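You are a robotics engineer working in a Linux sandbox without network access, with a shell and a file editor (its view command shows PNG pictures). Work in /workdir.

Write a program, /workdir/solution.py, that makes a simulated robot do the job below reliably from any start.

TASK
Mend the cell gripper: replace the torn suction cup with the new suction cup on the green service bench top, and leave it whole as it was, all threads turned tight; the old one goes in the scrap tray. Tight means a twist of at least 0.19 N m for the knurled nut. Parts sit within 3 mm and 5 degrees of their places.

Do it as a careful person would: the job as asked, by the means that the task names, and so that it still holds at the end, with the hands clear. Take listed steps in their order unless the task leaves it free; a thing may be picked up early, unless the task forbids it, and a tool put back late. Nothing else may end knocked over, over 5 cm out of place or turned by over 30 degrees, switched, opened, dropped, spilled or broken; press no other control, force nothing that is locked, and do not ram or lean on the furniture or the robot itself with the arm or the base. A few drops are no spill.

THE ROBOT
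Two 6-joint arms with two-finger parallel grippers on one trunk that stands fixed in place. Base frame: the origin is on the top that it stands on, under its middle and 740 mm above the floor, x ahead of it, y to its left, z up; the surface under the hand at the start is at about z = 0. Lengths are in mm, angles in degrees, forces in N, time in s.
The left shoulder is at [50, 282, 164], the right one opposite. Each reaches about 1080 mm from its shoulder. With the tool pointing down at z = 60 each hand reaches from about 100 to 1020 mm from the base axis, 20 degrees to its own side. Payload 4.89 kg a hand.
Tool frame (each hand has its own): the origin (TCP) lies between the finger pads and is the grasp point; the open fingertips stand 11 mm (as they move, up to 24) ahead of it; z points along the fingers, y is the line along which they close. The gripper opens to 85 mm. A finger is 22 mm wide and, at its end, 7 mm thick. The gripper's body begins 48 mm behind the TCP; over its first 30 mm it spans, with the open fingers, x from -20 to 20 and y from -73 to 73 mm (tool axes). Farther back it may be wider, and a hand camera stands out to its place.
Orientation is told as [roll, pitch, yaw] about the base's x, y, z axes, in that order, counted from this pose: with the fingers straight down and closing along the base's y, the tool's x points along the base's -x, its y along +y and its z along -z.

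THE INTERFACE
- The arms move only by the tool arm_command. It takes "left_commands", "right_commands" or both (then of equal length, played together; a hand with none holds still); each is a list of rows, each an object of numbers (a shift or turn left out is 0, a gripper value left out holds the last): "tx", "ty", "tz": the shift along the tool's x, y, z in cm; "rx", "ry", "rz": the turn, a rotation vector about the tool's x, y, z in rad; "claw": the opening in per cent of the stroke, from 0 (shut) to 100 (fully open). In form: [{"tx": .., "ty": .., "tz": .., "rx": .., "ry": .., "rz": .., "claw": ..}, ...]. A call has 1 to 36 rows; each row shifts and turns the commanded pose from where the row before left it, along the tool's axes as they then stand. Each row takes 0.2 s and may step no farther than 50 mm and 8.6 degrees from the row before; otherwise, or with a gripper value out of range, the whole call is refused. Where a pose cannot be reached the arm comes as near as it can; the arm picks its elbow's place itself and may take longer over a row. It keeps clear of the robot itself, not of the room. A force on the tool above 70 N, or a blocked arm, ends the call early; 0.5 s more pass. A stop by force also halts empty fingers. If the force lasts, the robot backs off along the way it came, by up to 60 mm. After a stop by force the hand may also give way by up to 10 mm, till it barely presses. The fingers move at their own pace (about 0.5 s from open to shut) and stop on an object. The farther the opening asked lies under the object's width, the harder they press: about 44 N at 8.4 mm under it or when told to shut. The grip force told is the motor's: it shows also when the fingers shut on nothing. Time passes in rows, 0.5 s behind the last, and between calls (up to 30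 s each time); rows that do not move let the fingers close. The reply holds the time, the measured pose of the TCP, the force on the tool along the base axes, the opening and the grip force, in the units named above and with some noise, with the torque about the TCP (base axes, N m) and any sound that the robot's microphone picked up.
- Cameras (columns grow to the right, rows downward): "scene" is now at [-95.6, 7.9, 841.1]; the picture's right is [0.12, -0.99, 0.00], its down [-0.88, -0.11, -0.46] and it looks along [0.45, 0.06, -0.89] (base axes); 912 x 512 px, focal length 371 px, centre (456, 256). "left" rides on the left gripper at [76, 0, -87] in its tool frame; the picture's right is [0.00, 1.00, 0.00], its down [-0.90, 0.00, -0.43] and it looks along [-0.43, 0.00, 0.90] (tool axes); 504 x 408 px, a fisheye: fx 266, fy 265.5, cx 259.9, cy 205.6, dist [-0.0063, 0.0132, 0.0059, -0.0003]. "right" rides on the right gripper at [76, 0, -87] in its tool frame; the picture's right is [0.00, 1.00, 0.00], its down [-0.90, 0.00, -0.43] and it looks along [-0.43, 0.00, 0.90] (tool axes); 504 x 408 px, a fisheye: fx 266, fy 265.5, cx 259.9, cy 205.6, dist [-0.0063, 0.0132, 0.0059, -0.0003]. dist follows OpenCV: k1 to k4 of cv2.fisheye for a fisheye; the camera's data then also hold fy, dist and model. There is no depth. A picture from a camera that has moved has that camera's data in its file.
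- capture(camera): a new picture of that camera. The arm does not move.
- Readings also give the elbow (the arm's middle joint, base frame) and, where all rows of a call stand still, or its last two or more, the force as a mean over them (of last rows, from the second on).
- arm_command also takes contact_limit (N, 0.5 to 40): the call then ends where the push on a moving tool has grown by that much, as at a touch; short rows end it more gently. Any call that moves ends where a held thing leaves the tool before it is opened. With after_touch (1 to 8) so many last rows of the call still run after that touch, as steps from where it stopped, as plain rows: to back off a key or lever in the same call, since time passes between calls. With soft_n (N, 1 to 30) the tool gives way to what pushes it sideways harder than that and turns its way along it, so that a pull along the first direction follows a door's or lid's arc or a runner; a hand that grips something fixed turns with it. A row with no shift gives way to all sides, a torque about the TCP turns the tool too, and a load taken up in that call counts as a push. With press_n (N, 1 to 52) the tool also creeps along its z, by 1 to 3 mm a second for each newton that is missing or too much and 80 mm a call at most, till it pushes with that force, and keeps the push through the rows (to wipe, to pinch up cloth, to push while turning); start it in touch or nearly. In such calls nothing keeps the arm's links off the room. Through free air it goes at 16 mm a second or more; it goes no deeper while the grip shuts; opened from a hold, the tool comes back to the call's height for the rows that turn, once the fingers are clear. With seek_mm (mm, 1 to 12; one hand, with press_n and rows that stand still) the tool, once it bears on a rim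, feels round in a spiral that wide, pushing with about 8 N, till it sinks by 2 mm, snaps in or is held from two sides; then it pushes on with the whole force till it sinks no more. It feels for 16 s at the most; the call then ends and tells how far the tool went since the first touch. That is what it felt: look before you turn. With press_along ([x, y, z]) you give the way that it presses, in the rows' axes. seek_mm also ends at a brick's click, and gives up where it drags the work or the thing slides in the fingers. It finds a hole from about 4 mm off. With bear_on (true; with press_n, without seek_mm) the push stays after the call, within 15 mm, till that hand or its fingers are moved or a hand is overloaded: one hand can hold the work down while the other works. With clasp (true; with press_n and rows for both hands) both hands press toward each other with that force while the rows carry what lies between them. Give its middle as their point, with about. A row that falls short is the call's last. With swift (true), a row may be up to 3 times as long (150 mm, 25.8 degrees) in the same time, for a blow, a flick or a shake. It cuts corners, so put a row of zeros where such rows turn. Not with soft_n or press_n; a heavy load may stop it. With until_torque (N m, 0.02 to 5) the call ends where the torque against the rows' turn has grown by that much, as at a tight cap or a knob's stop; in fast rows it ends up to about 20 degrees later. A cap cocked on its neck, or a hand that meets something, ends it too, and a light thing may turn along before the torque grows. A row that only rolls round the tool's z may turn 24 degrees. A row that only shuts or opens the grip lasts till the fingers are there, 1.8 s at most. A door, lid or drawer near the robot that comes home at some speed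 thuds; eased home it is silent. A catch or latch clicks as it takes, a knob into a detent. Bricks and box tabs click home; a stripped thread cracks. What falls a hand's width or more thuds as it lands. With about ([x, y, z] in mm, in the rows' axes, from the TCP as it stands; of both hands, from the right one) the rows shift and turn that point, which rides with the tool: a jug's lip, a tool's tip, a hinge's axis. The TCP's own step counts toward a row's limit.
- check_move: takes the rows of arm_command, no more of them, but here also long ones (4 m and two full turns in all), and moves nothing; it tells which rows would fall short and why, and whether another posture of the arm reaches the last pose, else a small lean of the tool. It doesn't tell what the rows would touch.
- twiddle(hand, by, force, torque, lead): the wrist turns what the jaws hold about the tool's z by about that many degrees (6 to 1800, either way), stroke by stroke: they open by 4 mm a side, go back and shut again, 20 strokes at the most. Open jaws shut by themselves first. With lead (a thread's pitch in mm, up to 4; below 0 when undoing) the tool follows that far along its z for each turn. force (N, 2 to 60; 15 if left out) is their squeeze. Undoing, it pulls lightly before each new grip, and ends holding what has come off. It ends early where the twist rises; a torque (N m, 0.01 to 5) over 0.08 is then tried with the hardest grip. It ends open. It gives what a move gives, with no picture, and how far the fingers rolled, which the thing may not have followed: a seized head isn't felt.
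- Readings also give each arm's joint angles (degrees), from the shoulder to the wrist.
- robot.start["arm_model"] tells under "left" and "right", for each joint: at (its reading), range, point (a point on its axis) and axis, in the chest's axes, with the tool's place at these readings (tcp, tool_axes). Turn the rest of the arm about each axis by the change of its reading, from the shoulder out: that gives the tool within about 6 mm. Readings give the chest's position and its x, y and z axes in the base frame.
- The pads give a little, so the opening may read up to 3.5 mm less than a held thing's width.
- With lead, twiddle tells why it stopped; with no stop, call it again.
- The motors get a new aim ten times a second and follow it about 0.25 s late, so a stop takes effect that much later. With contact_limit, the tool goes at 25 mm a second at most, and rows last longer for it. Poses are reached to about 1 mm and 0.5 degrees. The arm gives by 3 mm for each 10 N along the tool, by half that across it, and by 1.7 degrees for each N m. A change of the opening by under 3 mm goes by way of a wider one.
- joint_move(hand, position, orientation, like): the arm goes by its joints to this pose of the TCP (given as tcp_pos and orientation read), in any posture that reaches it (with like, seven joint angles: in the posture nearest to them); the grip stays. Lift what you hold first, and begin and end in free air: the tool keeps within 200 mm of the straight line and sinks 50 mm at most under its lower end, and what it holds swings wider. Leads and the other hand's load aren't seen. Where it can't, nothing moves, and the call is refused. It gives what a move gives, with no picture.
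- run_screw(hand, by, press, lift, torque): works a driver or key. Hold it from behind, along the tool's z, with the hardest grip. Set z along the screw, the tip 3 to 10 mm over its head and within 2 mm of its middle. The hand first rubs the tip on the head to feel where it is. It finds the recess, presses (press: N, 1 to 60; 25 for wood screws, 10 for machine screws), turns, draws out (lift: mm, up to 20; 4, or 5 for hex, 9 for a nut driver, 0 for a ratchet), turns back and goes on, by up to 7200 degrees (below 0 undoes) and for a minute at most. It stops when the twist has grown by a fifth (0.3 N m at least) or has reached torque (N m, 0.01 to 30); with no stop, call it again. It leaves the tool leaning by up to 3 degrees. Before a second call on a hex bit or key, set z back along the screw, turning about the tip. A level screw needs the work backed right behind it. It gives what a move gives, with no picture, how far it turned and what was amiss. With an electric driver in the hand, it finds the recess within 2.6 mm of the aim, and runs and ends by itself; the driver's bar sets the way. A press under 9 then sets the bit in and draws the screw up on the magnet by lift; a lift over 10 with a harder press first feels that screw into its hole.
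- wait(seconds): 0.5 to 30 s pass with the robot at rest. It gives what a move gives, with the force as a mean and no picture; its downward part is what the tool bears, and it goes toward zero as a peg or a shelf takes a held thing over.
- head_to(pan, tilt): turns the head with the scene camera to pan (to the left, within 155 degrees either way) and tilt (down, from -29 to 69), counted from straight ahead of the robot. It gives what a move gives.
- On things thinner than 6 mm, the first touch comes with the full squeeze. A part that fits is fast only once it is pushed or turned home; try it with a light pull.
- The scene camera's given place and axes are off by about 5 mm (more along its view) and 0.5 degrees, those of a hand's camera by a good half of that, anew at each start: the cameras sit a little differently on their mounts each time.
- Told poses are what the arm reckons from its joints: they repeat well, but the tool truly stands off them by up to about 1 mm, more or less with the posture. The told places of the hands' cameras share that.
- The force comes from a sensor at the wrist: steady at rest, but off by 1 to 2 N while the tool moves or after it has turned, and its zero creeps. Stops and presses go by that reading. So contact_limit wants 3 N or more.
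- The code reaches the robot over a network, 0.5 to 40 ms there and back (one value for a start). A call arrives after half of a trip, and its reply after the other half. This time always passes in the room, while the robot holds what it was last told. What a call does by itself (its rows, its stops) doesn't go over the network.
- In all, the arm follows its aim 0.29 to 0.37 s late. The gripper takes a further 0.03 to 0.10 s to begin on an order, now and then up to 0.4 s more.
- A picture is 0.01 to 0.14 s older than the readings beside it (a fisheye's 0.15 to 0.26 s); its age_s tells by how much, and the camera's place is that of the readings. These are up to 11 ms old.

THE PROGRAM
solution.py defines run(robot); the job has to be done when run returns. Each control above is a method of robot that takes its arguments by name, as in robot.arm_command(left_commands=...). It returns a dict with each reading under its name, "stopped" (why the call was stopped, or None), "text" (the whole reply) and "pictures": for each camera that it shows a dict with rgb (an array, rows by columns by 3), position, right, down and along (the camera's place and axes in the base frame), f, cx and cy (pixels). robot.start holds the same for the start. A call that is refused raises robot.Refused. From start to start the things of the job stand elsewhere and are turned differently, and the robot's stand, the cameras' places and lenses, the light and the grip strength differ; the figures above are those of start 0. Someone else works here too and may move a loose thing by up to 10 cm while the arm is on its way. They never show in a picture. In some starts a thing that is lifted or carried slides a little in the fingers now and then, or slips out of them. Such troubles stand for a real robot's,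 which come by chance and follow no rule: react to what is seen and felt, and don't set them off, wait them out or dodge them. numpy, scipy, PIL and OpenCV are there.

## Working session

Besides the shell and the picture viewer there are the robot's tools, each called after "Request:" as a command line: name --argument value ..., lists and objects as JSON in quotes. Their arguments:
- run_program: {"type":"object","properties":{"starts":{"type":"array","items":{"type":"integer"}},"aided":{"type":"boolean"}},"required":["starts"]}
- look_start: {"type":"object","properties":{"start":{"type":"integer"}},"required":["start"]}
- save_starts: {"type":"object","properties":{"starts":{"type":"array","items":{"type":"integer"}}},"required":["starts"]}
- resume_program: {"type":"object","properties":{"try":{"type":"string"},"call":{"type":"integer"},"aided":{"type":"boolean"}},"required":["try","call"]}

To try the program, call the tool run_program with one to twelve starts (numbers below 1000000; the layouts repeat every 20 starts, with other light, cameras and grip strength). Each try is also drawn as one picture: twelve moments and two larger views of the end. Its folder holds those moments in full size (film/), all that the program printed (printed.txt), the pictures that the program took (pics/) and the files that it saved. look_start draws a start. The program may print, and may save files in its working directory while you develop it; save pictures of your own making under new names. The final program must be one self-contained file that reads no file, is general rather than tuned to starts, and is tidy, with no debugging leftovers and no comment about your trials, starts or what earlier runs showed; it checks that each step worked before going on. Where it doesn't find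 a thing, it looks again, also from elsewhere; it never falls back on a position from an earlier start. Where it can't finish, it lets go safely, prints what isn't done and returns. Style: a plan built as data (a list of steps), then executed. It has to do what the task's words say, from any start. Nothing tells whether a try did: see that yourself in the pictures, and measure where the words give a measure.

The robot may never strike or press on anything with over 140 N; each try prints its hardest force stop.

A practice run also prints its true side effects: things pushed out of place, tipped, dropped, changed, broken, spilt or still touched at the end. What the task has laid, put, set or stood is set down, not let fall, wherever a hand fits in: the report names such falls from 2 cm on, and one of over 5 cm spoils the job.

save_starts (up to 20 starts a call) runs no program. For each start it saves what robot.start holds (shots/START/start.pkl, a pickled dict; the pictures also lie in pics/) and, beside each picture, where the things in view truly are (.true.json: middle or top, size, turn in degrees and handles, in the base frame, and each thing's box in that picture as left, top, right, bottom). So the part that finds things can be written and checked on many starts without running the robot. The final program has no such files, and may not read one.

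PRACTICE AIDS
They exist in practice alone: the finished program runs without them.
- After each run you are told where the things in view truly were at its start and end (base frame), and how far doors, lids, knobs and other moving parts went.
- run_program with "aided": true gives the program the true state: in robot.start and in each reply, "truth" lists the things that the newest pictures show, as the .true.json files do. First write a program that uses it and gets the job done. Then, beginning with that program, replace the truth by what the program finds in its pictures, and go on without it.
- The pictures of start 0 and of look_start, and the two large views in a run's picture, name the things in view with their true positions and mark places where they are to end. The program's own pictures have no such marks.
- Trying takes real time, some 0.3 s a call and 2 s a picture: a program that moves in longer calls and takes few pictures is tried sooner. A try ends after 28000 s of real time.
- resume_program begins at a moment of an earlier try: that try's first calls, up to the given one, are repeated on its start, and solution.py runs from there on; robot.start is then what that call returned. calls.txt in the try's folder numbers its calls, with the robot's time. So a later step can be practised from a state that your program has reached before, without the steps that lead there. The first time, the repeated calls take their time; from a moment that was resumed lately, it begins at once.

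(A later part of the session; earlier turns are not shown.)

```bash
cd /workdir; cat src/d_job.py
```

```text
# ---------------------------------------------------------------- the job

WRIST_RANGE = 160.0
STROKE = 280.0
REACH = 720.0
STEEPEST = 72.0
NEAR, FAR = 160.0, 290.0
AGREED = 0.6


def tilt(frame):
    return angle(frame[:3, 2], Z)


def on_the_level(frame):
    return pose(frame[:3, 3] * (1, 1, 0), heading(frame[:3, 0]) * Z)


def guesses(part, rest, height, place, views):
    """The poses of a part that rests this way up with this height of its axis at the place, the likeliest first."""
    ray = place - (views[0].camera + views[1].camera)[:3, 3] / 2
    frames = []
    for attitude in part.attitudes(rest):
        frame = pose(place - moved(attitude, height * Z)) @ attitude
        lowest = part.points(frame)[:, 2].min()
        frames.append(pose(-ray * lowest / ray[2]) @ frame if lowest < (5 if part.round else 25) else frame)

    def share_found(frame):
        matches = [match(part.shape, frame, view, 5) for view in views]
        return sum(len(points) for points, _, _ in matches) / max(sum(count for _, _, count in matches), 24)

    return sorted(frames, key=share_found, reverse=True)


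def is_in_place(part, frame, place):
    """Whether a part at this pose is within 3 mm and 5 degrees of the place."""
    change = inverse(place) @ frame
    shift = np.linalg.norm(moved(change, part.hold * Z) - part.hold * Z)
    return shift < 3 and tilt(change) < 5 and (part.round or abs(change[1, 0]) < np.radians(5))


def is_upside_down(part):
    return tilt(part.frame) > 112


def can_stand(grip, width):
    """Whether the hand can stand a part upright that it holds in this grip."""
    balls = hand_balls(width)
    return angle(grip[:3, 2], -Z) < STEEPEST + 2 and (moved(inverse(grip), balls[:, :3])[:, 2] - balls[:, 3]).min() > 2


def grasp_aims(part):
    """Where and from what side the fingers might take a part: the pose of the point between them, and the width."""
    x, y, axis = part.frame[:3, :3].T
    if tilt(part.frame) < 25:
        spins = range(0, 360, 10 if part.round else 180)
        return [(part.frame @ upright(part.hold * Z, spin), part.width) for spin in spins]
    across = unit(np.cross(Z, axis))
    if not part.round and is_upside_down(part):
        lines = [(moved(part.frame, 3 * Z) + 25 * side * x, side * y, part.width) for side in (-1, 1)]
    elif not part.round:
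        lines = [(part.place, side * y, part.width) for side in (-1, 1)]
    elif tilt(part.frame) > 165:
        lines = [(part.place, bearing(way), part.width) for way in range(0, 360, 20)]
    else:
        length = part.points(pose())[:, 2].max()
        lines = [(moved(part.frame, height * Z), side * line, width) for side in (-1, 1) for height, line, width in (
            (part.hold, across, part.width), (8, across, part.width), (length / 2, axis, length))]
    aims = []
    for (point, line, width), lean in itertools.product(lines, (0, 15, 25, 35)):
        flank = unit(np.cross(Z, line))
        if abs(line[2]) < 0.65:
            aims.append((pose(point, np.c_[flank, line, np.cross(flank, line)]) @ pose(turn=lean * Y), width))
    return aims


def grasps(part, to_stand):
    """Tool poses that grip a part, each with its width and a cost; with to_stand, cheaper if they get it upright."""
    options = []
    for (aim, width), shift, short in itertools.product(grasp_aims(part), (0, -3, 3), np.arange(0, part.past, 2.0)):
        tool = aim @ pose((shift, 0, part.past - short - fingertip(width)))
        grip = inverse(tool) @ part.frame
        cost = abs(shift) / 2 + short * (1.1 if tilt(part.frame) < 25 else 0.5)
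        if to_stand and not can_stand(grip, width):
            cost += 10 + (20 * (grip[0, 2] < (0.2 if part.round else 0.5)) if is_upside_down(part) else 0)
        options.append((tool, width, cost))
    return options


class Job:
    """The left hand does the work; the right one keeps out of its way."""

    def __init__(self, robot):
        self.robot = robot
        self.hand, self.idle_hand = Hand(robot, "left"), Hand(robot, "right")
        self.parts = make_parts()
        self.frame = None       # of the cell gripper
        self.sound_cups = []    # the sockets whose cups stay
        self.bench = None
        self.grip = None        # the held part's pose in the tool's frame
        self.square = False     # whether the held part sits straight and where the fingers took it
        self.standable = True   # whether the hand can lean so that the held part stands upright
        self.undone = 0.0       # how far the nut has been turned from tight
        self.survey = []

    # ------------------------------------------------------------ room to move

    def cell_gripper(self):
        """The solids of the cell gripper that stay where they are."""
        return BODY + [solid for x in self.sound_cups for solid in cup_shape("blue", x, CUP_SEAT)[1:]]

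    def obstacles(self, but=None):
        things = [(self.frame, self.cell_gripper() + TUBES), (pose(), [Rod("plain", 45, (0, 900))]),
                  (pose(self.hand.base), [Rod("plain", 170, (-200, 700))]),
                  (pose(self.idle_hand.base), [Rod("plain", 100, (-200, 700))]),
                  (pose(self.idle_hand.shoulder), [Rod("plain", 80, (-90, 700))])]
        return things + [(part.frame, TRAY_WALLS if part.name == "tray" else part.shape)
                         for part in self.parts.values() if part is not but and part.frame is not None]

    def room(self, points, but=None):
        return np.minimum(distance_to(self.obstacles(but), points), self.bench.distance(points))

    def best(self, tools, gaps, but=None, costs=0.0):
        """The index of the tool pose that the hand comes down to with the most room and the least turning."""
        hand = self.hand
        balls = np.array([hand_balls(gap) for gap in np.broadcast_to(gaps, len(tools))])
        centres, radii = np.array([moved(tool, ball[:, :3]) for tool, ball in zip(tools, balls)]), balls[0, :, 3]
        ways = centres[:, None] + np.array([0, 8, 18, 30, 45, 70])[:, None, None] * Z
        room = ((self.room(ways, but) - radii) / (0.6 + radii / 9)).min((1, 2))
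        wrists = np.array([hand.wrist(tool) for tool in tools])
        ranges = np.array([WRIST_RANGE if angle(tool[:3, 2], -Z) < 45 else 35 for tool in tools])
        reaches = np.array([np.linalg.norm((tool[:3, 3] - hand.base)[:2]) for tool in tools])
        possible = (np.abs(wrists) < ranges) & (reaches < REACH) & (room > -3) & ((centres[..., 2] - radii).min(1) > 1.5)
        if not possible.any():
            raise Setback("there is no room for the hand")
        merit = np.minimum(room, 8) + 3 * np.minimum(room, 0) - costs - np.abs(wrists - hand.wrist(hand.tool)) / 300
        return int(np.where(possible, merit, -np.inf).argmax())

    # ------------------------------------------------------------ finding things

    def look_pair(self, place, height, yaws):
        """Two views of a place from above, side by side; none if the hand cannot go there."""
        if self.hand.gap < 60 and not self.hand.load:
            self.hand.rise()
            self.hand.jaws(OPEN)
        tools = [upright(place * (1, 1, 0) + 50 * bearing(yaw) + height * Z, yaw) for yaw in yaws]
        spans = np.array([moved(tool, [(x, y, -80) for x in (0, 76) for y in (-40, 40)]) for tool in tools])
        try:
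            tool = tools[self.best(tools, OPEN, costs=np.maximum(100 - self.room(spans).min(1), 0))]
        except Setback:
            return []
        self.hand.travel(tool @ pose(-40 * Y))
        views = []
        for side in (-40, 40):
            self.hand.glide(tool @ pose(side * Y))
            views.append(self.hand.look())
        return views

    def afloat(self, part, frame):
        """How far a part in this pose is from anything that it could rest on; below 0 where it cuts into that."""
        points = np.vstack([part.points(frame), moved(frame, (part.hold + 5) * Z)])
        points = points[np.linalg.norm((points - self.parts["new cup"].seat[:3, 3])[:, :2], axis=1) > 8]
        things = [(other.frame, other.shape) for other in self.parts.values() if other.seated and other is not part]
        return min(points[:, 2].min(), distance_to([(self.frame, self.cell_gripper()), *things], points).min())

    def spot(self, part, views):
        """The part's pose as a pair of views shows it, or None."""
        slack = (6, 6, 0, 0, 0, 8) if part.rests == (0,) else (6, 6, 8, 12, 12, 8)
        last = self.frame if part.frame is None else part.frame
        found = []
        patches = [(height, place) for colour, (height, area) in part.patches.items()
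                   for place in sightings(views, colour, area) if on_grid(self.bench.to_edge, place[None]) > -20]
        for patch, rest in itertools.product(patches, part.rests):
            for guess in guesses(part, rest, *patch, views)[:2]:
                frame, agreed = fit(part.shape, guess, views, slack, within=part.within)
                afloat, away = self.afloat(part, frame), np.linalg.norm((frame - last)[:3, 3])
                blue = min(likeness(view.colours(moved(frame, [part.hold * Z])), "blue") for view in views) > 0.5
                if agreed > AGREED and afloat > -4.5 and ("blue" in part.patches or not blue):
                    found.append((agreed - min(abs(afloat), 5) / 25 - away / 1000, agreed, frame))
        if not found:
            return None
        _, agreed, frame = max(found, key=lambda entry: entry[0])
        lowest = part.points(frame)[:, 2].min()
        if abs(lowest) > 3:
            return frame
        if tilt(frame) < 15:
            level, agreed_level = fit(part.shape, on_the_level(frame), views, (3, 3, 0.2, 0, 0, 3), within=part.within)
            if agreed_level > agreed - 0.08:
                return level
        return raised(frame, -lowest)

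    def look_closely(self, part):
        """Sees a part from near by, where it was last or where that look leads; gives the views, or None."""
        yaws = np.arange(0, 360, 15)
        for _ in range(3):
            aim = part.place
            views = self.look_pair(aim, NEAR, yaws)
            if not views:
                break
            frame = self.spot(part, views)
            if frame is None:
                yaws = heading(-views[0].tool[:3, 0]) + np.arange(60, 181, 15)
                continue
            part.frame = frame
            if np.linalg.norm((part.place - aim)[:2]) < 35:
                return views
        return None

    def locate(self, part):
        """Looks for a part where it was last, then all round the cell gripper; gives the views that show it."""
        centre = self.frame[:3, 3]
        lookouts = [(centre + off * bearing(way), height, way + np.array([135, 180, 225]))
                    for off, height, ways in ((110, FAR, (180, 0, 90, 270)), (70, NEAR, (180, 0))) for way in ways]
        lookouts += [(np.array([420.0, y, 0]), FAR, range(0, 360, 15)) for y in (330, -200)]
        views = part.frame is not None and self.look_closely(part)
        while not views and lookouts:
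            pair = self.look_pair(*lookouts.pop(0))
            frame = self.spot(part, pair) if pair else None
            if frame is not None:
                part.frame = frame
                views = self.look_closely(part)
        if not views:
            raise Setback(f"the {part.name} is nowhere to be seen")
        return views

    def look_at_seats(self):
        across = heading(self.frame[:3, 1])
        return self.look_pair(self.frame[:3, 3], TRAVEL_HEIGHT, (across, across + 180))

    def confirm(self, part, place, views):
        """Makes sure that a part sits in its place, by these views or else by a search for it."""
        frame, agreed = fit(part.shape, place, views, (3, 3, 3, 2, 2, 2))
        if agreed < 0.45 or not is_in_place(part, frame, place):
            self.locate(part)
            if not is_in_place(part, part.frame, place):
                raise Setback(f"the {part.name} does not sit in its place")
        part.frame, part.seated = place, True

    # ------------------------------------------------------------ taking and placing

    def pick(self, part, look=True, to_stand=True):
        """Grips a part as it lies and lifts it free."""
        hand, look = self.hand, look and not part.seated
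        if look:
            self.locate(part)
            if not part.round and abs(part.frame[2, 1]) > 0.64:
                self.tip_over(part)
                self.locate(part)
            if is_in_place(part, part.frame, part.seat):
                part.frame, part.seated = part.seat, True
        options = grasps(part, to_stand)
        if not options:
            raise Setback(f"the {part.name} lies so that it cannot be gripped")
        tools, widths, costs = map(np.array, zip(*options))
        tool, width, _ = options[self.best(tools, widths + JAW_ROOM, part, costs)]
        hand.jaws(width + JAW_ROOM)
        hand.travel(tool)
        hand.come_down(raised(tool, 36))
        if look:
            frame, agreed = fit(part.shape, part.frame, [hand.look()], (2, 2, 0, 0, 0, 1), within=part.within)
            if agreed < (0.45 if tilt(part.frame) < 0.5 else 0.25):
                raise Setback(f"the {part.name} is no longer where it was seen")
            if np.linalg.norm((frame - part.frame)[:3, 3]) > 1:
                tool, part.frame = frame @ inverse(part.frame) @ tool, frame
        if not (hand.feel(raised(tool, 5), 5) and hand.feel(tool, 2)) and hand.tool[2, 3] > tool[2, 3] + 2:
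            raise Setback(f"the fingers met something on the way to the {part.name}")
        hand.close_on(part, width)
        self.grip, hand.load = inverse(hand.tool) @ part.frame, part
        self.square, self.standable = tilt(part.frame) < 0.5, can_stand(inverse(tool) @ part.frame, width)
        guided, part.seated = part.entry if part.seated else 0, False
        if not hand.feel(raised(hand.tool, guided + 8), 4, limit=15):
            hand.let_go()
            raise Setback(f"the {part.name} does not lift freely")

    def take(self, part):
        """Gets the part into the hand, gripped straight from above."""
        if self.hand.load is not part:
            self.pick(part)
        for _ in range(4):
            if self.square:
                return
            self.stand_aside(part)
            self.pick(part, look=part.name != "nut" or self.standable)  # on its side, the nut shows no face
        raise Setback(f"the {part.name} does not come to stand upright")

    def check_grip(self, part):
        """Sees how the part sits in the fingers now."""
        view = self.hand.look()
        guess, axes = view.tool @ self.grip, view.tool[:3, :3]
        steady, agreed = fit(part.shape, guess, [view], (1, 1, 0, 0, 0, 1), axes, (4, 2, 2))
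        slid, agreed_slid = fit(part.shape, guess, [view], (4, 1, 4, 0, 8, 1), axes, (12, 8, 4, 2, 2))
        shift = (inverse(view.tool) @ steady - self.grip)[0, 3]
        if agreed > max(agreed_slid - 0.2, 0.3) and abs(shift) < 1.2:
< truncated lines 296-361 >
...rk(part.points(frame))
            raise Setback(f"something is in the way of the {part.name}")
        self.release(part, frame)

    def swing_down(self, plate, frames, costs):
        """Turns the held plate face up: sets it on its far end, then lets it pivot in the fingers as they come down."""
        hand, hold = self.hand, inverse(self.grip)
        pivot = moved(hold, (fingertip(plate.width) - plate.past) * Z)
        side = -np.sign(pivot[0])
        hinge = pose(side * PLATE_END * X)
        slopes = np.linspace(angle(self.grip[:3, 2], -Z) - STEEPEST, 9, 10)
        swings = [hinge @ pose(turn=side * slope * Y) @ inverse(hinge) for slope in slopes]
        tools = [pose(moved(swing, pivot) - moved(swings[0], pivot)) @ swings[0] @ hold for swing in swings]
        frame = frames[self.best(frames @ tools[-1], plate.width + JAW_ROOM, plate, costs)]
        hand.travel(frame @ tools[0], FAR)
        hand.come_down(raised(frame @ tools[0], 12))
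        hand.feel(raised(frame @ tools[0], -3))
        for tool in tools[1:]:
            hand.feel(raised(frame @ tool, -2), 4, limit=25)
        self.release(plate, frame)

    def tip_over(self, plate):
        """Nudges the plate, which stands on its long edge, over onto its base."""
        hand, way = self.hand, unit(plate.frame[:3, 2] * (1, 1, 0))
        place = moved(plate.frame, 20 * Z) + 14 * way + (fingertip(0) + 7) * Z
        tools = [upright(place, heading(way) + turn) for turn in (-90, 90)]
        tool = tools[self.best(tools, 0, plate)]
        hand.jaws(0)
        hand.travel(tool)
        hand.come_down(tool)
        hand.feel(pose(-28 * way) @ tool, 2)

    # ------------------------------------------------------------ the nut

    def straddle_nut(self, wrist):
        """Brings the open fingers round the nut on its stud, with the wrist at this angle."""
        hand, nut = self.hand, self.parts["nut"]
        risen = THREAD_PITCH * np.clip(self.undone / 360, 0, THREAD_TURNS)
        height = NUT_SEAT + risen + nut.hold[0] - nut.hold[1] + fingertip(nut.width)
        tool = hand.upright(moved(self.frame, height * Z), wrist)
        if abs(hand.gap - nut.width - JAW_ROOM) > 3:
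            hand.jaws(nut.width + JAW_ROOM)
        if np.linalg.norm((hand.tool - tool)[:2, 3]) > 5:
            hand.travel(tool)
        hand.spin(wrist - hand.wrist(hand.tool))
        if hand.tool[2, 3] > height + 5:
            hand.come_down(raised(tool, 3))
        hand.glide(tool)

    def turn_nut(self, degrees, step):
        before = self.hand.wrist(self.hand.tool)
        self.hand.spin(degrees, THREAD_PITCH * degrees / 360, step)
        self.undone += self.hand.wrist(self.hand.tool) - before

    def twist_gauge(self):
        """A function that gives the twist on the tool less the sensor's zero, which changes as the wrist turns."""
        hand, wrists, zeros = self.hand, np.linspace(-STROKE / 2, STROKE / 2, 8), []
        for wrist in wrists:
            self.straddle_nut(wrist)
            zeros.append(hand.twist)
        return lambda: hand.twist - np.interp(hand.wrist(hand.tool), wrists, zeros)

    def tightening_stroke(self, gauge):
        """Turns the nut on, slowly once it is snug, and gives the greatest twist that it took."""
        nut = self.parts["nut"]
        self.straddle_nut(STROKE / 2)
        zero, greatest, left = gauge(), 0.0, STROKE
        self.hand.close_on(nut, nut.width)
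        while left > 0 and greatest < TIGHT_AIM:
            turn = min(left, 35 if greatest < 0.09 else 4)
            self.turn_nut(-turn, 18)
            greatest = max(greatest, gauge() - zero)
            left = min(left, 60 if greatest > TIGHT else STROKE) - turn
        self.hand.let_go()
        return greatest - max(gauge() - zero, 0)

    # ------------------------------------------------------------ the steps of the plan

    def clear_idle_hand(self):
        hand = self.idle_hand
        hand.glide(upright(hand.base * (1, 1, 0) + (400, 140, 590), 0))

    def overviews(self):
        """Views of the whole bench, from one place after another."""
        yield View(self.robot.start["pictures"]["scene"])
        for pan in (0, 30, -30):
            self.robot.head_to(pan=pan, tilt=60)
            yield View(self.robot.capture(camera="scene")["pictures"]["scene"])
        for y in (200, 0, -150):
            self.hand.travel(upright((420, y, FAR), 0))
            yield self.hand.look()

    def find_cell_gripper(self):
        """Finds the red plate from afar, then fits the whole cell gripper from above."""
        shape = cell_gripper_shape()
        for overview in self.overviews():
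            for ray, size in sorted(overview.blobs("red"), key=lambda blob: -blob[1]):
                far = (PLATE_SEAT + 8 - overview.camera[2, 3]) / ray[2]
                place = (overview.camera[:3, 3] + far * ray) * (1, 1, 0)
                if not (1200 < size * far ** 2 < 8000 and 280 < np.linalg.norm((place - self.hand.base)[:2]) < 900):
                    continue
                self.hand.travel(upright(place + 50 * X + FAR * Z, 0))
                view = self.hand.look()
                fits = [fit(shape, pose(place, yaw * Z), [view], (15, 15, 0, 0, 0, 15), reaches=(14, 8, 4, 2))
                        for yaw in range(0, 180, 15)]
                frame, agreed = max(fits, key=lambda entry: entry[1])
                if agreed > 0.35:
                    self.frame, self.survey = frame, [overview, view]
                    return
        raise Setback("the cell gripper is nowhere to be seen")

    def measure_cell_gripper(self):
        """Fits the cell gripper's pose and the camera's seat on the hand to views from four sides."""
        hand, views = self.hand, [self.survey[1]]
        hand.jaws(OPEN)
        for wrist in (135, 45, -45, -135):
            tool = hand.upright(moved(self.frame, NEAR * Z), wrist) @ pose(-30 * X)
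            hand.travel(tool)
            hand.glide(tool)
            views.append(hand.look())
        frame, agreed = fit(cell_gripper_shape(), self.frame, views, (10, 10, 0, 0, 0, 5),
                            reaches=(16, 12, 8, 4, 2), mount_slack=(3, 3, 3, 0.5, 0.5, 0.5))

        def share(colour, points):
            return np.mean([likeness(view.colours(moved(frame, points)), colour) for view in views])

        tubes = np.array([(x, -y, 57) for x in SOCKETS for y in (40, 44, 48)])
        if share("brass", tubes) < share("brass", tubes * (1, -1, 1)):
            frame = frame @ pose(turn=180 * Z)
        lips = {x: [(x, 0, CUP_SEAT + 51) + 3 * bearing(way) for way in range(0, 360, 45)] for x in SOCKETS}
        torn = min(SOCKETS, key=lambda x: share("blue", lips[x]))
        frame, agreed = fit(cell_gripper_shape(torn), frame, views, (3, 3, 0, 0, 0, 2),
                            reaches=(3, 2, 2), mount_slack=(2, 2, 2, 0.4, 0.4, 0.4))
        if agreed < AGREED or share("blue", lips[torn]) > 0.4:
            raise Setback("the views do not show a cell gripper with a torn cup")
        hand.mount = inverse(views[0].told) @ views[0].camera
        self.frame, self.sound_cups = frame, [x for x in SOCKETS if x != torn]
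        self.survey += views[1:]
        hand.screens = [(frame, [BLOCK])]
        seats = {"nut": (0, 0, NUT_SEAT), "plate": (0, 0, PLATE_SEAT),
                 "torn cup": (torn, 0, CUP_SEAT), "new cup": (torn, 0, CUP_SEAT)}
        for name, seat in seats.items():
            part = self.parts[name]
            part.seat = frame @ pose(seat)
            if name != "new cup":
                part.frame, part.seated = part.seat, True

    def map_bench(self):
        """Finds the tray, the new cup and the bare parts of the bench."""
        known = [(self.frame, BODY + TUBES)]
        self.bench = Bench(self.survey, known)
        views = self.look_pair(self.frame[:3, 3], FAR, (-15, 0, 15))
        for part in (self.parts["tray"], self.parts["new cup"]):
            part.frame = self.spot(part, views)
            if part.frame is None:
                self.locate(part)
            known.append((part.frame, part.shape))
        self.bench = Bench(self.survey + views, known)

    def unscrew(self, name):
        """Turns the nut back till a light pull lifts it off the stud."""
        hand, nut = self.hand, self.parts[name]
        free_at = 360 * THREAD_TURNS + 45
        while nut.seated:
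            if self.undone > 2 * free_at:
                raise Setback("the nut does not come off")
            stroke = float(np.clip(free_at - self.undone, 60, STROKE))
            self.straddle_nut(-stroke / 2)
            hand.close_on(nut, nut.width)
            self.turn_nut(stroke, 8 if self.undone < 100 else 23)
            if self.undone < free_at - 10:
                continue
            before = hand.tool
            if hand.feel(raised(before, 5), 1) and hand.feel(raised(before, nut.entry + 9), 2, limit=10):
                self.grip = inverse(before) @ raised(nut.seat, THREAD_PITCH * THREAD_TURNS)
                hand.load, nut.seated, self.square, self.standable = nut, False, True, True
            else:
                hand.glide(before, 2)

    def set_aside(self, name):
        """Takes a part off to the bench; one that has got there by slipping may stay where it is."""
        part = self.parts[name]
        if self.hand.load is not part:
            if not part.seated:
                self.locate(part)
                if part.points(part.frame)[:, 2].max() < TRAY_RIM:
                    return
            self.pick(part)
        self.stand_aside(part)

    def tray_holds_cup(self):
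        """Whether a cup's brass shows inside the tray."""
        tray = self.parts["tray"]
        views = self.locate(tray)
        floor = np.stack(np.meshgrid(*(np.arange(-half, half) for half in TRAY_HALF - 5), [18.0]), -1).reshape(-1, 3)
        floor = moved(tray.frame, floor)
        for view in views:
            view.screens.append((self.frame, TUBES))
        return max((view.sees(floor) & (likeness(view.colours(floor), "brass") > 0.5)).sum() for view in views) > 15

    def scrap(self, name):
        part, tray = self.parts[name], self.parts["tray"]
        if self.hand.load is part or part.seated:
            self.locate(tray)
        elif self.tray_holds_cup():
            part.frame = None
            return
        if self.hand.load is not part:
            self.pick(part, to_stand=False)
        as_it_lay = part.grounded(part.frame)
        frames, costs = zip(*[(tray.frame @ pose((x, y, TRAY_FLOOR), spin * Z) @ as_it_lay, np.hypot(x, y) / 20)
                              for x in (-24, 0, 24) for y in (-12, 0, 12) for spin in range(0, 360, 20)])
        frame = self.carry(part, frames, np.array(costs))
        self.hand.come_down(raised(frame @ inverse(self.grip), TRAY_RIM + 25))
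        if fit(tray.shape, tray.frame, [self.hand.look()], (3, 3, 0, 0, 0, 3), within=tray.within)[1] < 0.45:
            raise Setback("the tray is no longer where it was seen")
        self.lower(frame)
        if self.height_over(frame) > 12:
            raise Setback("the torn cup did not reach the tray's floor")
        self.release(part, frame)
        if not self.tray_holds_cup():
            raise Setback("the torn cup is not to be seen in the tray")

    def seat(self, name, over=0.0):
        """Puts a part back in its place, or so far over it as it can sink by itself."""
        hand, part = self.hand, self.parts[name]
        self.take(part)
        spins = np.arange(0, 360, 10) - heading(inverse(self.grip)[:3, 0]) if part.round else (0, 180)
        frame = self.carry(part, [raised(part.seat, over) @ pose(turn=spin * Z) for spin in spins])
        hand.glide(raised(frame @ inverse(self.grip), part.entry + 22))
        self.check_grip(part)
        self.lower(frame, part.entry)
        sunk = min(0.4 * part.entry, 7)
        if self.height_over(frame) > sunk:
            hand.send([{"tz": 0.0}] * 3, press_n=8, seek_mm=3)
        if self.height_over(frame) > sunk:
            self.square = False
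            raise Setback(f"the {name} does not sink into its place")
        self.release(part, frame)
        self.confirm(part, frame, self.look_at_seats())

    def start_nut(self, name):
        self.seat(name, THREAD_PITCH * THREAD_TURNS)
        self.undone = 360 * THREAD_TURNS

    def tighten(self, name):
        """Runs the nut down and turns it tight; one that binds early or never is taken off for a fresh start."""
        nut = self.parts[name]
        if not nut.seated:
            self.start_nut(name)
        gauge = self.twist_gauge()
        while self.undone > -720 and self.tightening_stroke(gauge) < 1.25 * TIGHT:
            pass
        if not -720 < self.undone < 540:
            self.undone = max(self.undone, 0)
            self.unscrew(name)
            self.square = False
            raise Setback("the nut does not run down its thread")
        nut.frame = nut.seat

    def inspect(self, *names):
        """Checks the parts from the top down, as each hides some of the next."""
        views = self.look_at_seats()
        for part in map(self.parts.get, names):
            self.confirm(part, part.seat, views)
            for view in views:
                view.screens.append((part.seat, part.shape))

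    def withdraw(self):
        """Sets down or lets go what the hand may hold, and draws it clear."""
        hand = self.hand
        if hand.load:
            self.stand_aside(hand.load)
        hand.let_go()
        hand.rise(FAR)


PLAN = [
    ("raise the idle hand out of the way", Job.clear_idle_hand),
    ("find the cell gripper", Job.find_cell_gripper),
    ("measure the cell gripper", Job.measure_cell_gripper),
    ("find the scrap tray and the new cup", Job.map_bench),
    ("undo the knurled nut", Job.unscrew, "nut"),
    ("set the nut aside", Job.set_aside, "nut"),
    ("set the retaining plate aside", Job.set_aside, "plate"),
    ("put the torn cup in the scrap tray", Job.scrap, "torn cup"),
    ("seat the new cup", Job.seat, "new cup"),
    ("put the retaining plate back", Job.seat, "plate"),
    ("set the nut on its stud", Job.start_nut, "nut"),
    ("turn the nut tight", Job.tighten, "nut"),
    ("check the finished work", Job.inspect, "nut", "plate", "new cup"),
    ("draw the hand clear", Job.withdraw),
]
ATTEMPTS = 10


def attempt(job, title, action, *arguments):
    """Carries out one step of the plan, anew after each setback; tells whether it worked."""
    for _ in range(ATTEMPTS):
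        try:
            action(job, *arguments)
            return True
        except (Setback, job.robot.Refused) as setback:
            print(f"{title}: {setback}")
    return False


def run(robot):
    job = Job(robot)
    for number, step in enumerate(PLAN):
        if not attempt(job, *step):
            attempt(job, *PLAN[-1])
            print("Not done:", "; ".join(title for title, *_ in PLAN[number:-1] or [step]))
            return
    print("The cell gripper is mended.")
```

```bash
cd /workdir; sed -n 285,366p src/d_job.py; cat src/b_parts.py
```

```text
            self.pick(part, look=part.name != "nut" or self.standable)  # on its side, the nut shows no face
        raise Setback(f"the {part.name} does not come to stand upright")

    def check_grip(self, part):
        """Sees how the part sits in the fingers now."""
        view = self.hand.look()
        guess, axes = view.tool @ self.grip, view.tool[:3, :3]
        steady, agreed = fit(part.shape, guess, [view], (1, 1, 0, 0, 0, 1), axes, (4, 2, 2))
        slid, agreed_slid = fit(part.shape, guess, [view], (4, 1, 4, 0, 8, 1), axes, (12, 8, 4, 2, 2))
        shift = (inverse(view.tool) @ steady - self.grip)[0, 3]
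        if agreed > max(agreed_slid - 0.2, 0.3) and abs(shift) < 1.2:
            self.grip = pose(-shift / 2 * X) @ inverse(view.tool) @ steady
        elif agreed_slid > 0.45:
            self.grip, self.square = inverse(view.tool) @ slid, False
        return view

    def carry(self, part, frames, costs=0.0):
        """Brings the held part over the most roomy of these poses, no higher than need be, and gives that pose."""
        tools = [frame @ inverse(self.grip) for frame in frames]
        choice = self.best(tools, self.hand.gap + JAW_ROOM, part, costs)
        points = part.points(self.grip)
        hanging = points[:, 2].max() if self.square else np.linalg.norm(points, axis=1).max() + 30
        self.hand.travel(tools[choice], STUD_TOP + 12 + hanging)
        return frames[choice]

    def lower(self, frame, entry=0.0):
        """Lowers the held part toward this pose till it bears on something."""
        tool = frame @ inverse(self.grip)
        for height, step in ((entry + 9, 5), (entry + 3, 2), (-6, 1.5)):
            if not self.hand.feel(raised(tool, height), step):
                return

    def height_over(self, frame):
        return (self.hand.tool @ self.grip - frame)[2, 3]

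    def release(self, part, frame):
        self.hand.let_go()
        part.frame = frame
        self.hand.feel(raised(self.hand.tool, 30), 10, limit=15)

    def free_spots(self, part):
        """Upright poses on bare bench near the hand, with room all round, and their costs."""
        places = GRID[::6, ::6].reshape(-1, 3)
        away = np.linalg.norm((places - self.hand.tool[:3, 3])[:, :2], axis=1)
        reach = np.linalg.norm((places - self.hand.base)[:, :2], axis=1)
        places, away = (values[(away < 330) & (reach > 360) & (reach < REACH - 80)] for values in (places, away))
        tray = self.parts["tray"]
        spots = []
        for yaw in range(0, 180, 180 if part.round else 90 if self.square else 30):
            turn = self.frame[:3, :3] @ pose(turn=yaw * Z)[:3, :3]
            prints = places[:, None] + part.points(pose(turn=turn))[::4] * (1, 1, 0)
            room = np.min([self.room(prints + z * Z, part) for z in (5, 45)], axis=0)
            room = np.minimum(room, distance_to([(tray.frame, tray.shape)], prints)).min(1)
            costs = away / 60 + np.maximum(55 - room, 0) / 5
            spots += [(pose(places[k], turn), costs[k]) for k in np.argsort(costs) if room[k] > 20]
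        if not spots:
            raise Setback("the bench has no free spot")
        spots = sorted(spots, key=lambda spot: spot[1])[:12 if self.square else 60]
        return zip(*[(frame @ pose(turn=spin * Z), cost) for frame, cost in spots
                     for spin in range(0, 360, 20 if part.round else 180)])

    def stand_aside(self, part):
        """Stands the held part on a bare spot of the bench, or else lays it there to be gripped better."""
        frames, costs = map(np.array, self.free_spots(part))
        if is_upside_down(part) and not part.round:
            self.swing_down(part, frames, costs)
            return
        if not self.standable:
            frames = frames @ part.grounded(leaning(-STEEPEST) @ self.grip if is_upside_down(part) else part.frame)
            next_camera = np.array([moved(frame, (part.hold + 110) * Z) + 80 * Z for frame in frames])
            costs = costs + np.maximum(60 - self.room(next_camera, part), 0) / 5
        frame = self.carry(part, frames, costs)
        self.hand.come_down(raised(frame @ inverse(self.grip), 25))
        self.check_grip(part)
        self.lower(frame)
        if self.height_over(frame) > 7:
            self.bench.mark(part.points(frame))
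            raise Setback(f"something is in the way of the {part.name}")
        self.release(part, frame)

    def swing_down(self, plate, frames, costs):
        """Turns the held plate face up: sets it on its far end, then lets it pivot in the fingers as they come down."""


def sightings(views, colour, area):
    """Places where both views see a patch of this colour and of about this area."""
    eyes = [view.camera[:3, 3] for view in views]
    first, second = (view.blobs(colour) for view in views)
    for ray_a, size_a in first:
        for ray_b, size_b in second:
            far_a, far_b = np.linalg.lstsq(np.c_[ray_a, -ray_b], eyes[1] - eyes[0], rcond=None)[0]
            a, b = eyes[0] + far_a * ray_a, eyes[1] + far_b * ray_b
            sizes = np.array([size_a * far_a ** 2, size_b * far_b ** 2]) / area
            if (np.linalg.norm(a - b) < 3 + area ** 0.5 / 10 and -40 < a[2] < 150
                    and sizes.min() > 0.3 and sizes.max() < 2.2):
                yield (a + b) / 2


# ---------------------------------------------------------------- the cell gripper and its parts
# The cell gripper's frame: origin on the bench under the stud, x along the row of cups, air tubes toward -y.

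SOCKETS = (-58.6, -38.2, 38.2, 58.6)
CUP_SEAT, PLATE_SEAT, NUT_SEAT = 64.0, 88.0, 108.0
PLATE_END, STUD_TOP = 75.0, 124.0
THREAD_PITCH, THREAD_TURNS = 1.0, 6.0
TIGHT, TIGHT_AIM = 0.19, 0.3
TRAY_HALF, TRAY_FLOOR, TRAY_RIM = np.array([65.0, 50.0]), 4.0, 35.0


def cup_shape(colour, x=0.0, z=0.0):
    return [Rod("brass", 5.9, (z + 0.3, z + 19), x), Rod("brass", 9.1, (z + 19, z + 24), x),
            Rod("brass", 5.9, (z + 24, z + 35.6), x), Rod(colour, 6.45, (z + 35.6, z + 52), x)]


def plate_shape(z=0.0):
    return [Box("red", (-PLATE_END, PLATE_END), (-16, 16), (z, z + 6.2)),
            Box("red", (-14, 14), (-16, 16), (z + 6, z + 19.7))]


def nut_shape(z=0.0):
    """Only the two faces of the nut's rim count as steel: its side mirrors whatever is around."""
    return [Rod("plain", 7, (z, z + 5)), Rod("steel", 12.5, (z + 5, z + 5.2)), Rod("plain", 13, (z + 6, z + 14)),
            Rod("steel", 12.5, (z + 14.8, z + 15)), Rod("plain", 3, (z + 14, z + 15.1))]


def cell_gripper_shape(torn_socket=None):
    cups = [cup_shape("plain" if x == torn_socket else "blue", x, CUP_SEAT)[-1] for x in SOCKETS]
    holes = [Rod("plain", 7.5, (PLATE_SEAT, PLATE_SEAT + 6.3), x) for x in SOCKETS]
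    return plate_shape(PLATE_SEAT) + nut_shape(NUT_SEAT) + cups + holes


BLOCK = Box("plain", (-75, 75), (-20, 20), (46, 82))
TUBES = [Box("plain", (-62, 62), (-57, -20), (15, 63)), Box("plain", (-58, 58), (-65, -57), (20, 60)),
         Box("plain", (-53, 53), (-72, -65), (20, 57)), Box("plain", (-46, 46), (-81, -72), (25, 52))]
BODY = [Box("plain", (-70, 70), (-50, 50), (0, 8)), Rod("plain", 32, (0, 50)), BLOCK, Rod("plain", 3, (82, STUD_TOP))]
TRAY_SHAPE = [Box("orange", (-63.7, 63.7), (-48.7, 48.7), (0, TRAY_RIM))]
TRAY_WALLS = [Box("plain", xs, ys, (0, TRAY_RIM)) for xs, ys in (
    ((-65, -61), (-50, 50)), ((61, 65), (-50, 50)), ((-65, 65), (-50, -46)), ((-65, 65), (46, 50)))]


@dataclass(eq=False)
class Part:
    name: str
    shape: list
    patches: dict             # by which it is found: for each colour, the height over its foot and the area
    rests: tuple              # turns about its x in which it may lie
    round: bool = True
    width: float = 0.0        # between the fingers
    hold: float = 0.0         # the height at which it is gripped
    past: float = 7.0         # how far the fingertips go past that
    entry: float = 0.0        # how far it is guided on the way to its seat
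    within: float = 1.0       # how many pixels its outline may be off the shape's
    seat: np.ndarray = None
    frame: np.ndarray = None  # where it was last seen or left
    seated: bool = False

    @property
    def place(self):
        return moved(self.frame, self.hold * Z)

    def points(self, frame):
        return moved(frame, np.vstack([solid.edges(np.zeros(3))[0][::3] for solid in self.shape]))

    def grounded(self, frame):
        """The pose with this attitude in which the part rests on z = 0, over the origin."""
        points = self.points(frame)
        return pose(-np.append(points[:, :2].mean(0), points[:, 2].min())) @ frame

    def attitudes(self, rest):
        yaws = [0] if self.round and rest % 180 == 0 else range(0, 360 if rest % 180 else 180, 10)
        return [pose(turn=yaw * Z) @ pose(turn=rest * X) for yaw in yaws]


def make_parts():
    cup = dict(rests=(0, 50, 90), width=13, hold=44, past=15, entry=19)
    parts = [
        Part("nut", nut_shape(), {"steel": (15, 480)}, (0, 40, 90, 180), width=26, hold=10, entry=11),
        Part("plate", plate_shape(), {"red": (8, 4200)}, (0, 90, 180), round=False, width=32, hold=13, entry=37),
        Part("torn cup", cup_shape("brown"), {"brown": (44, 220), "brass": (19, 330)}, within=1.8, **cup),
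        Part("new cup", cup_shape("blue"), {"blue": (45, 190)}, **cup),
        Part("tray", TRAY_SHAPE, {"orange": (28, 13500)}, (0,), round=False, within=2.5),
    ]
    return {part.name: part for part in parts}
```

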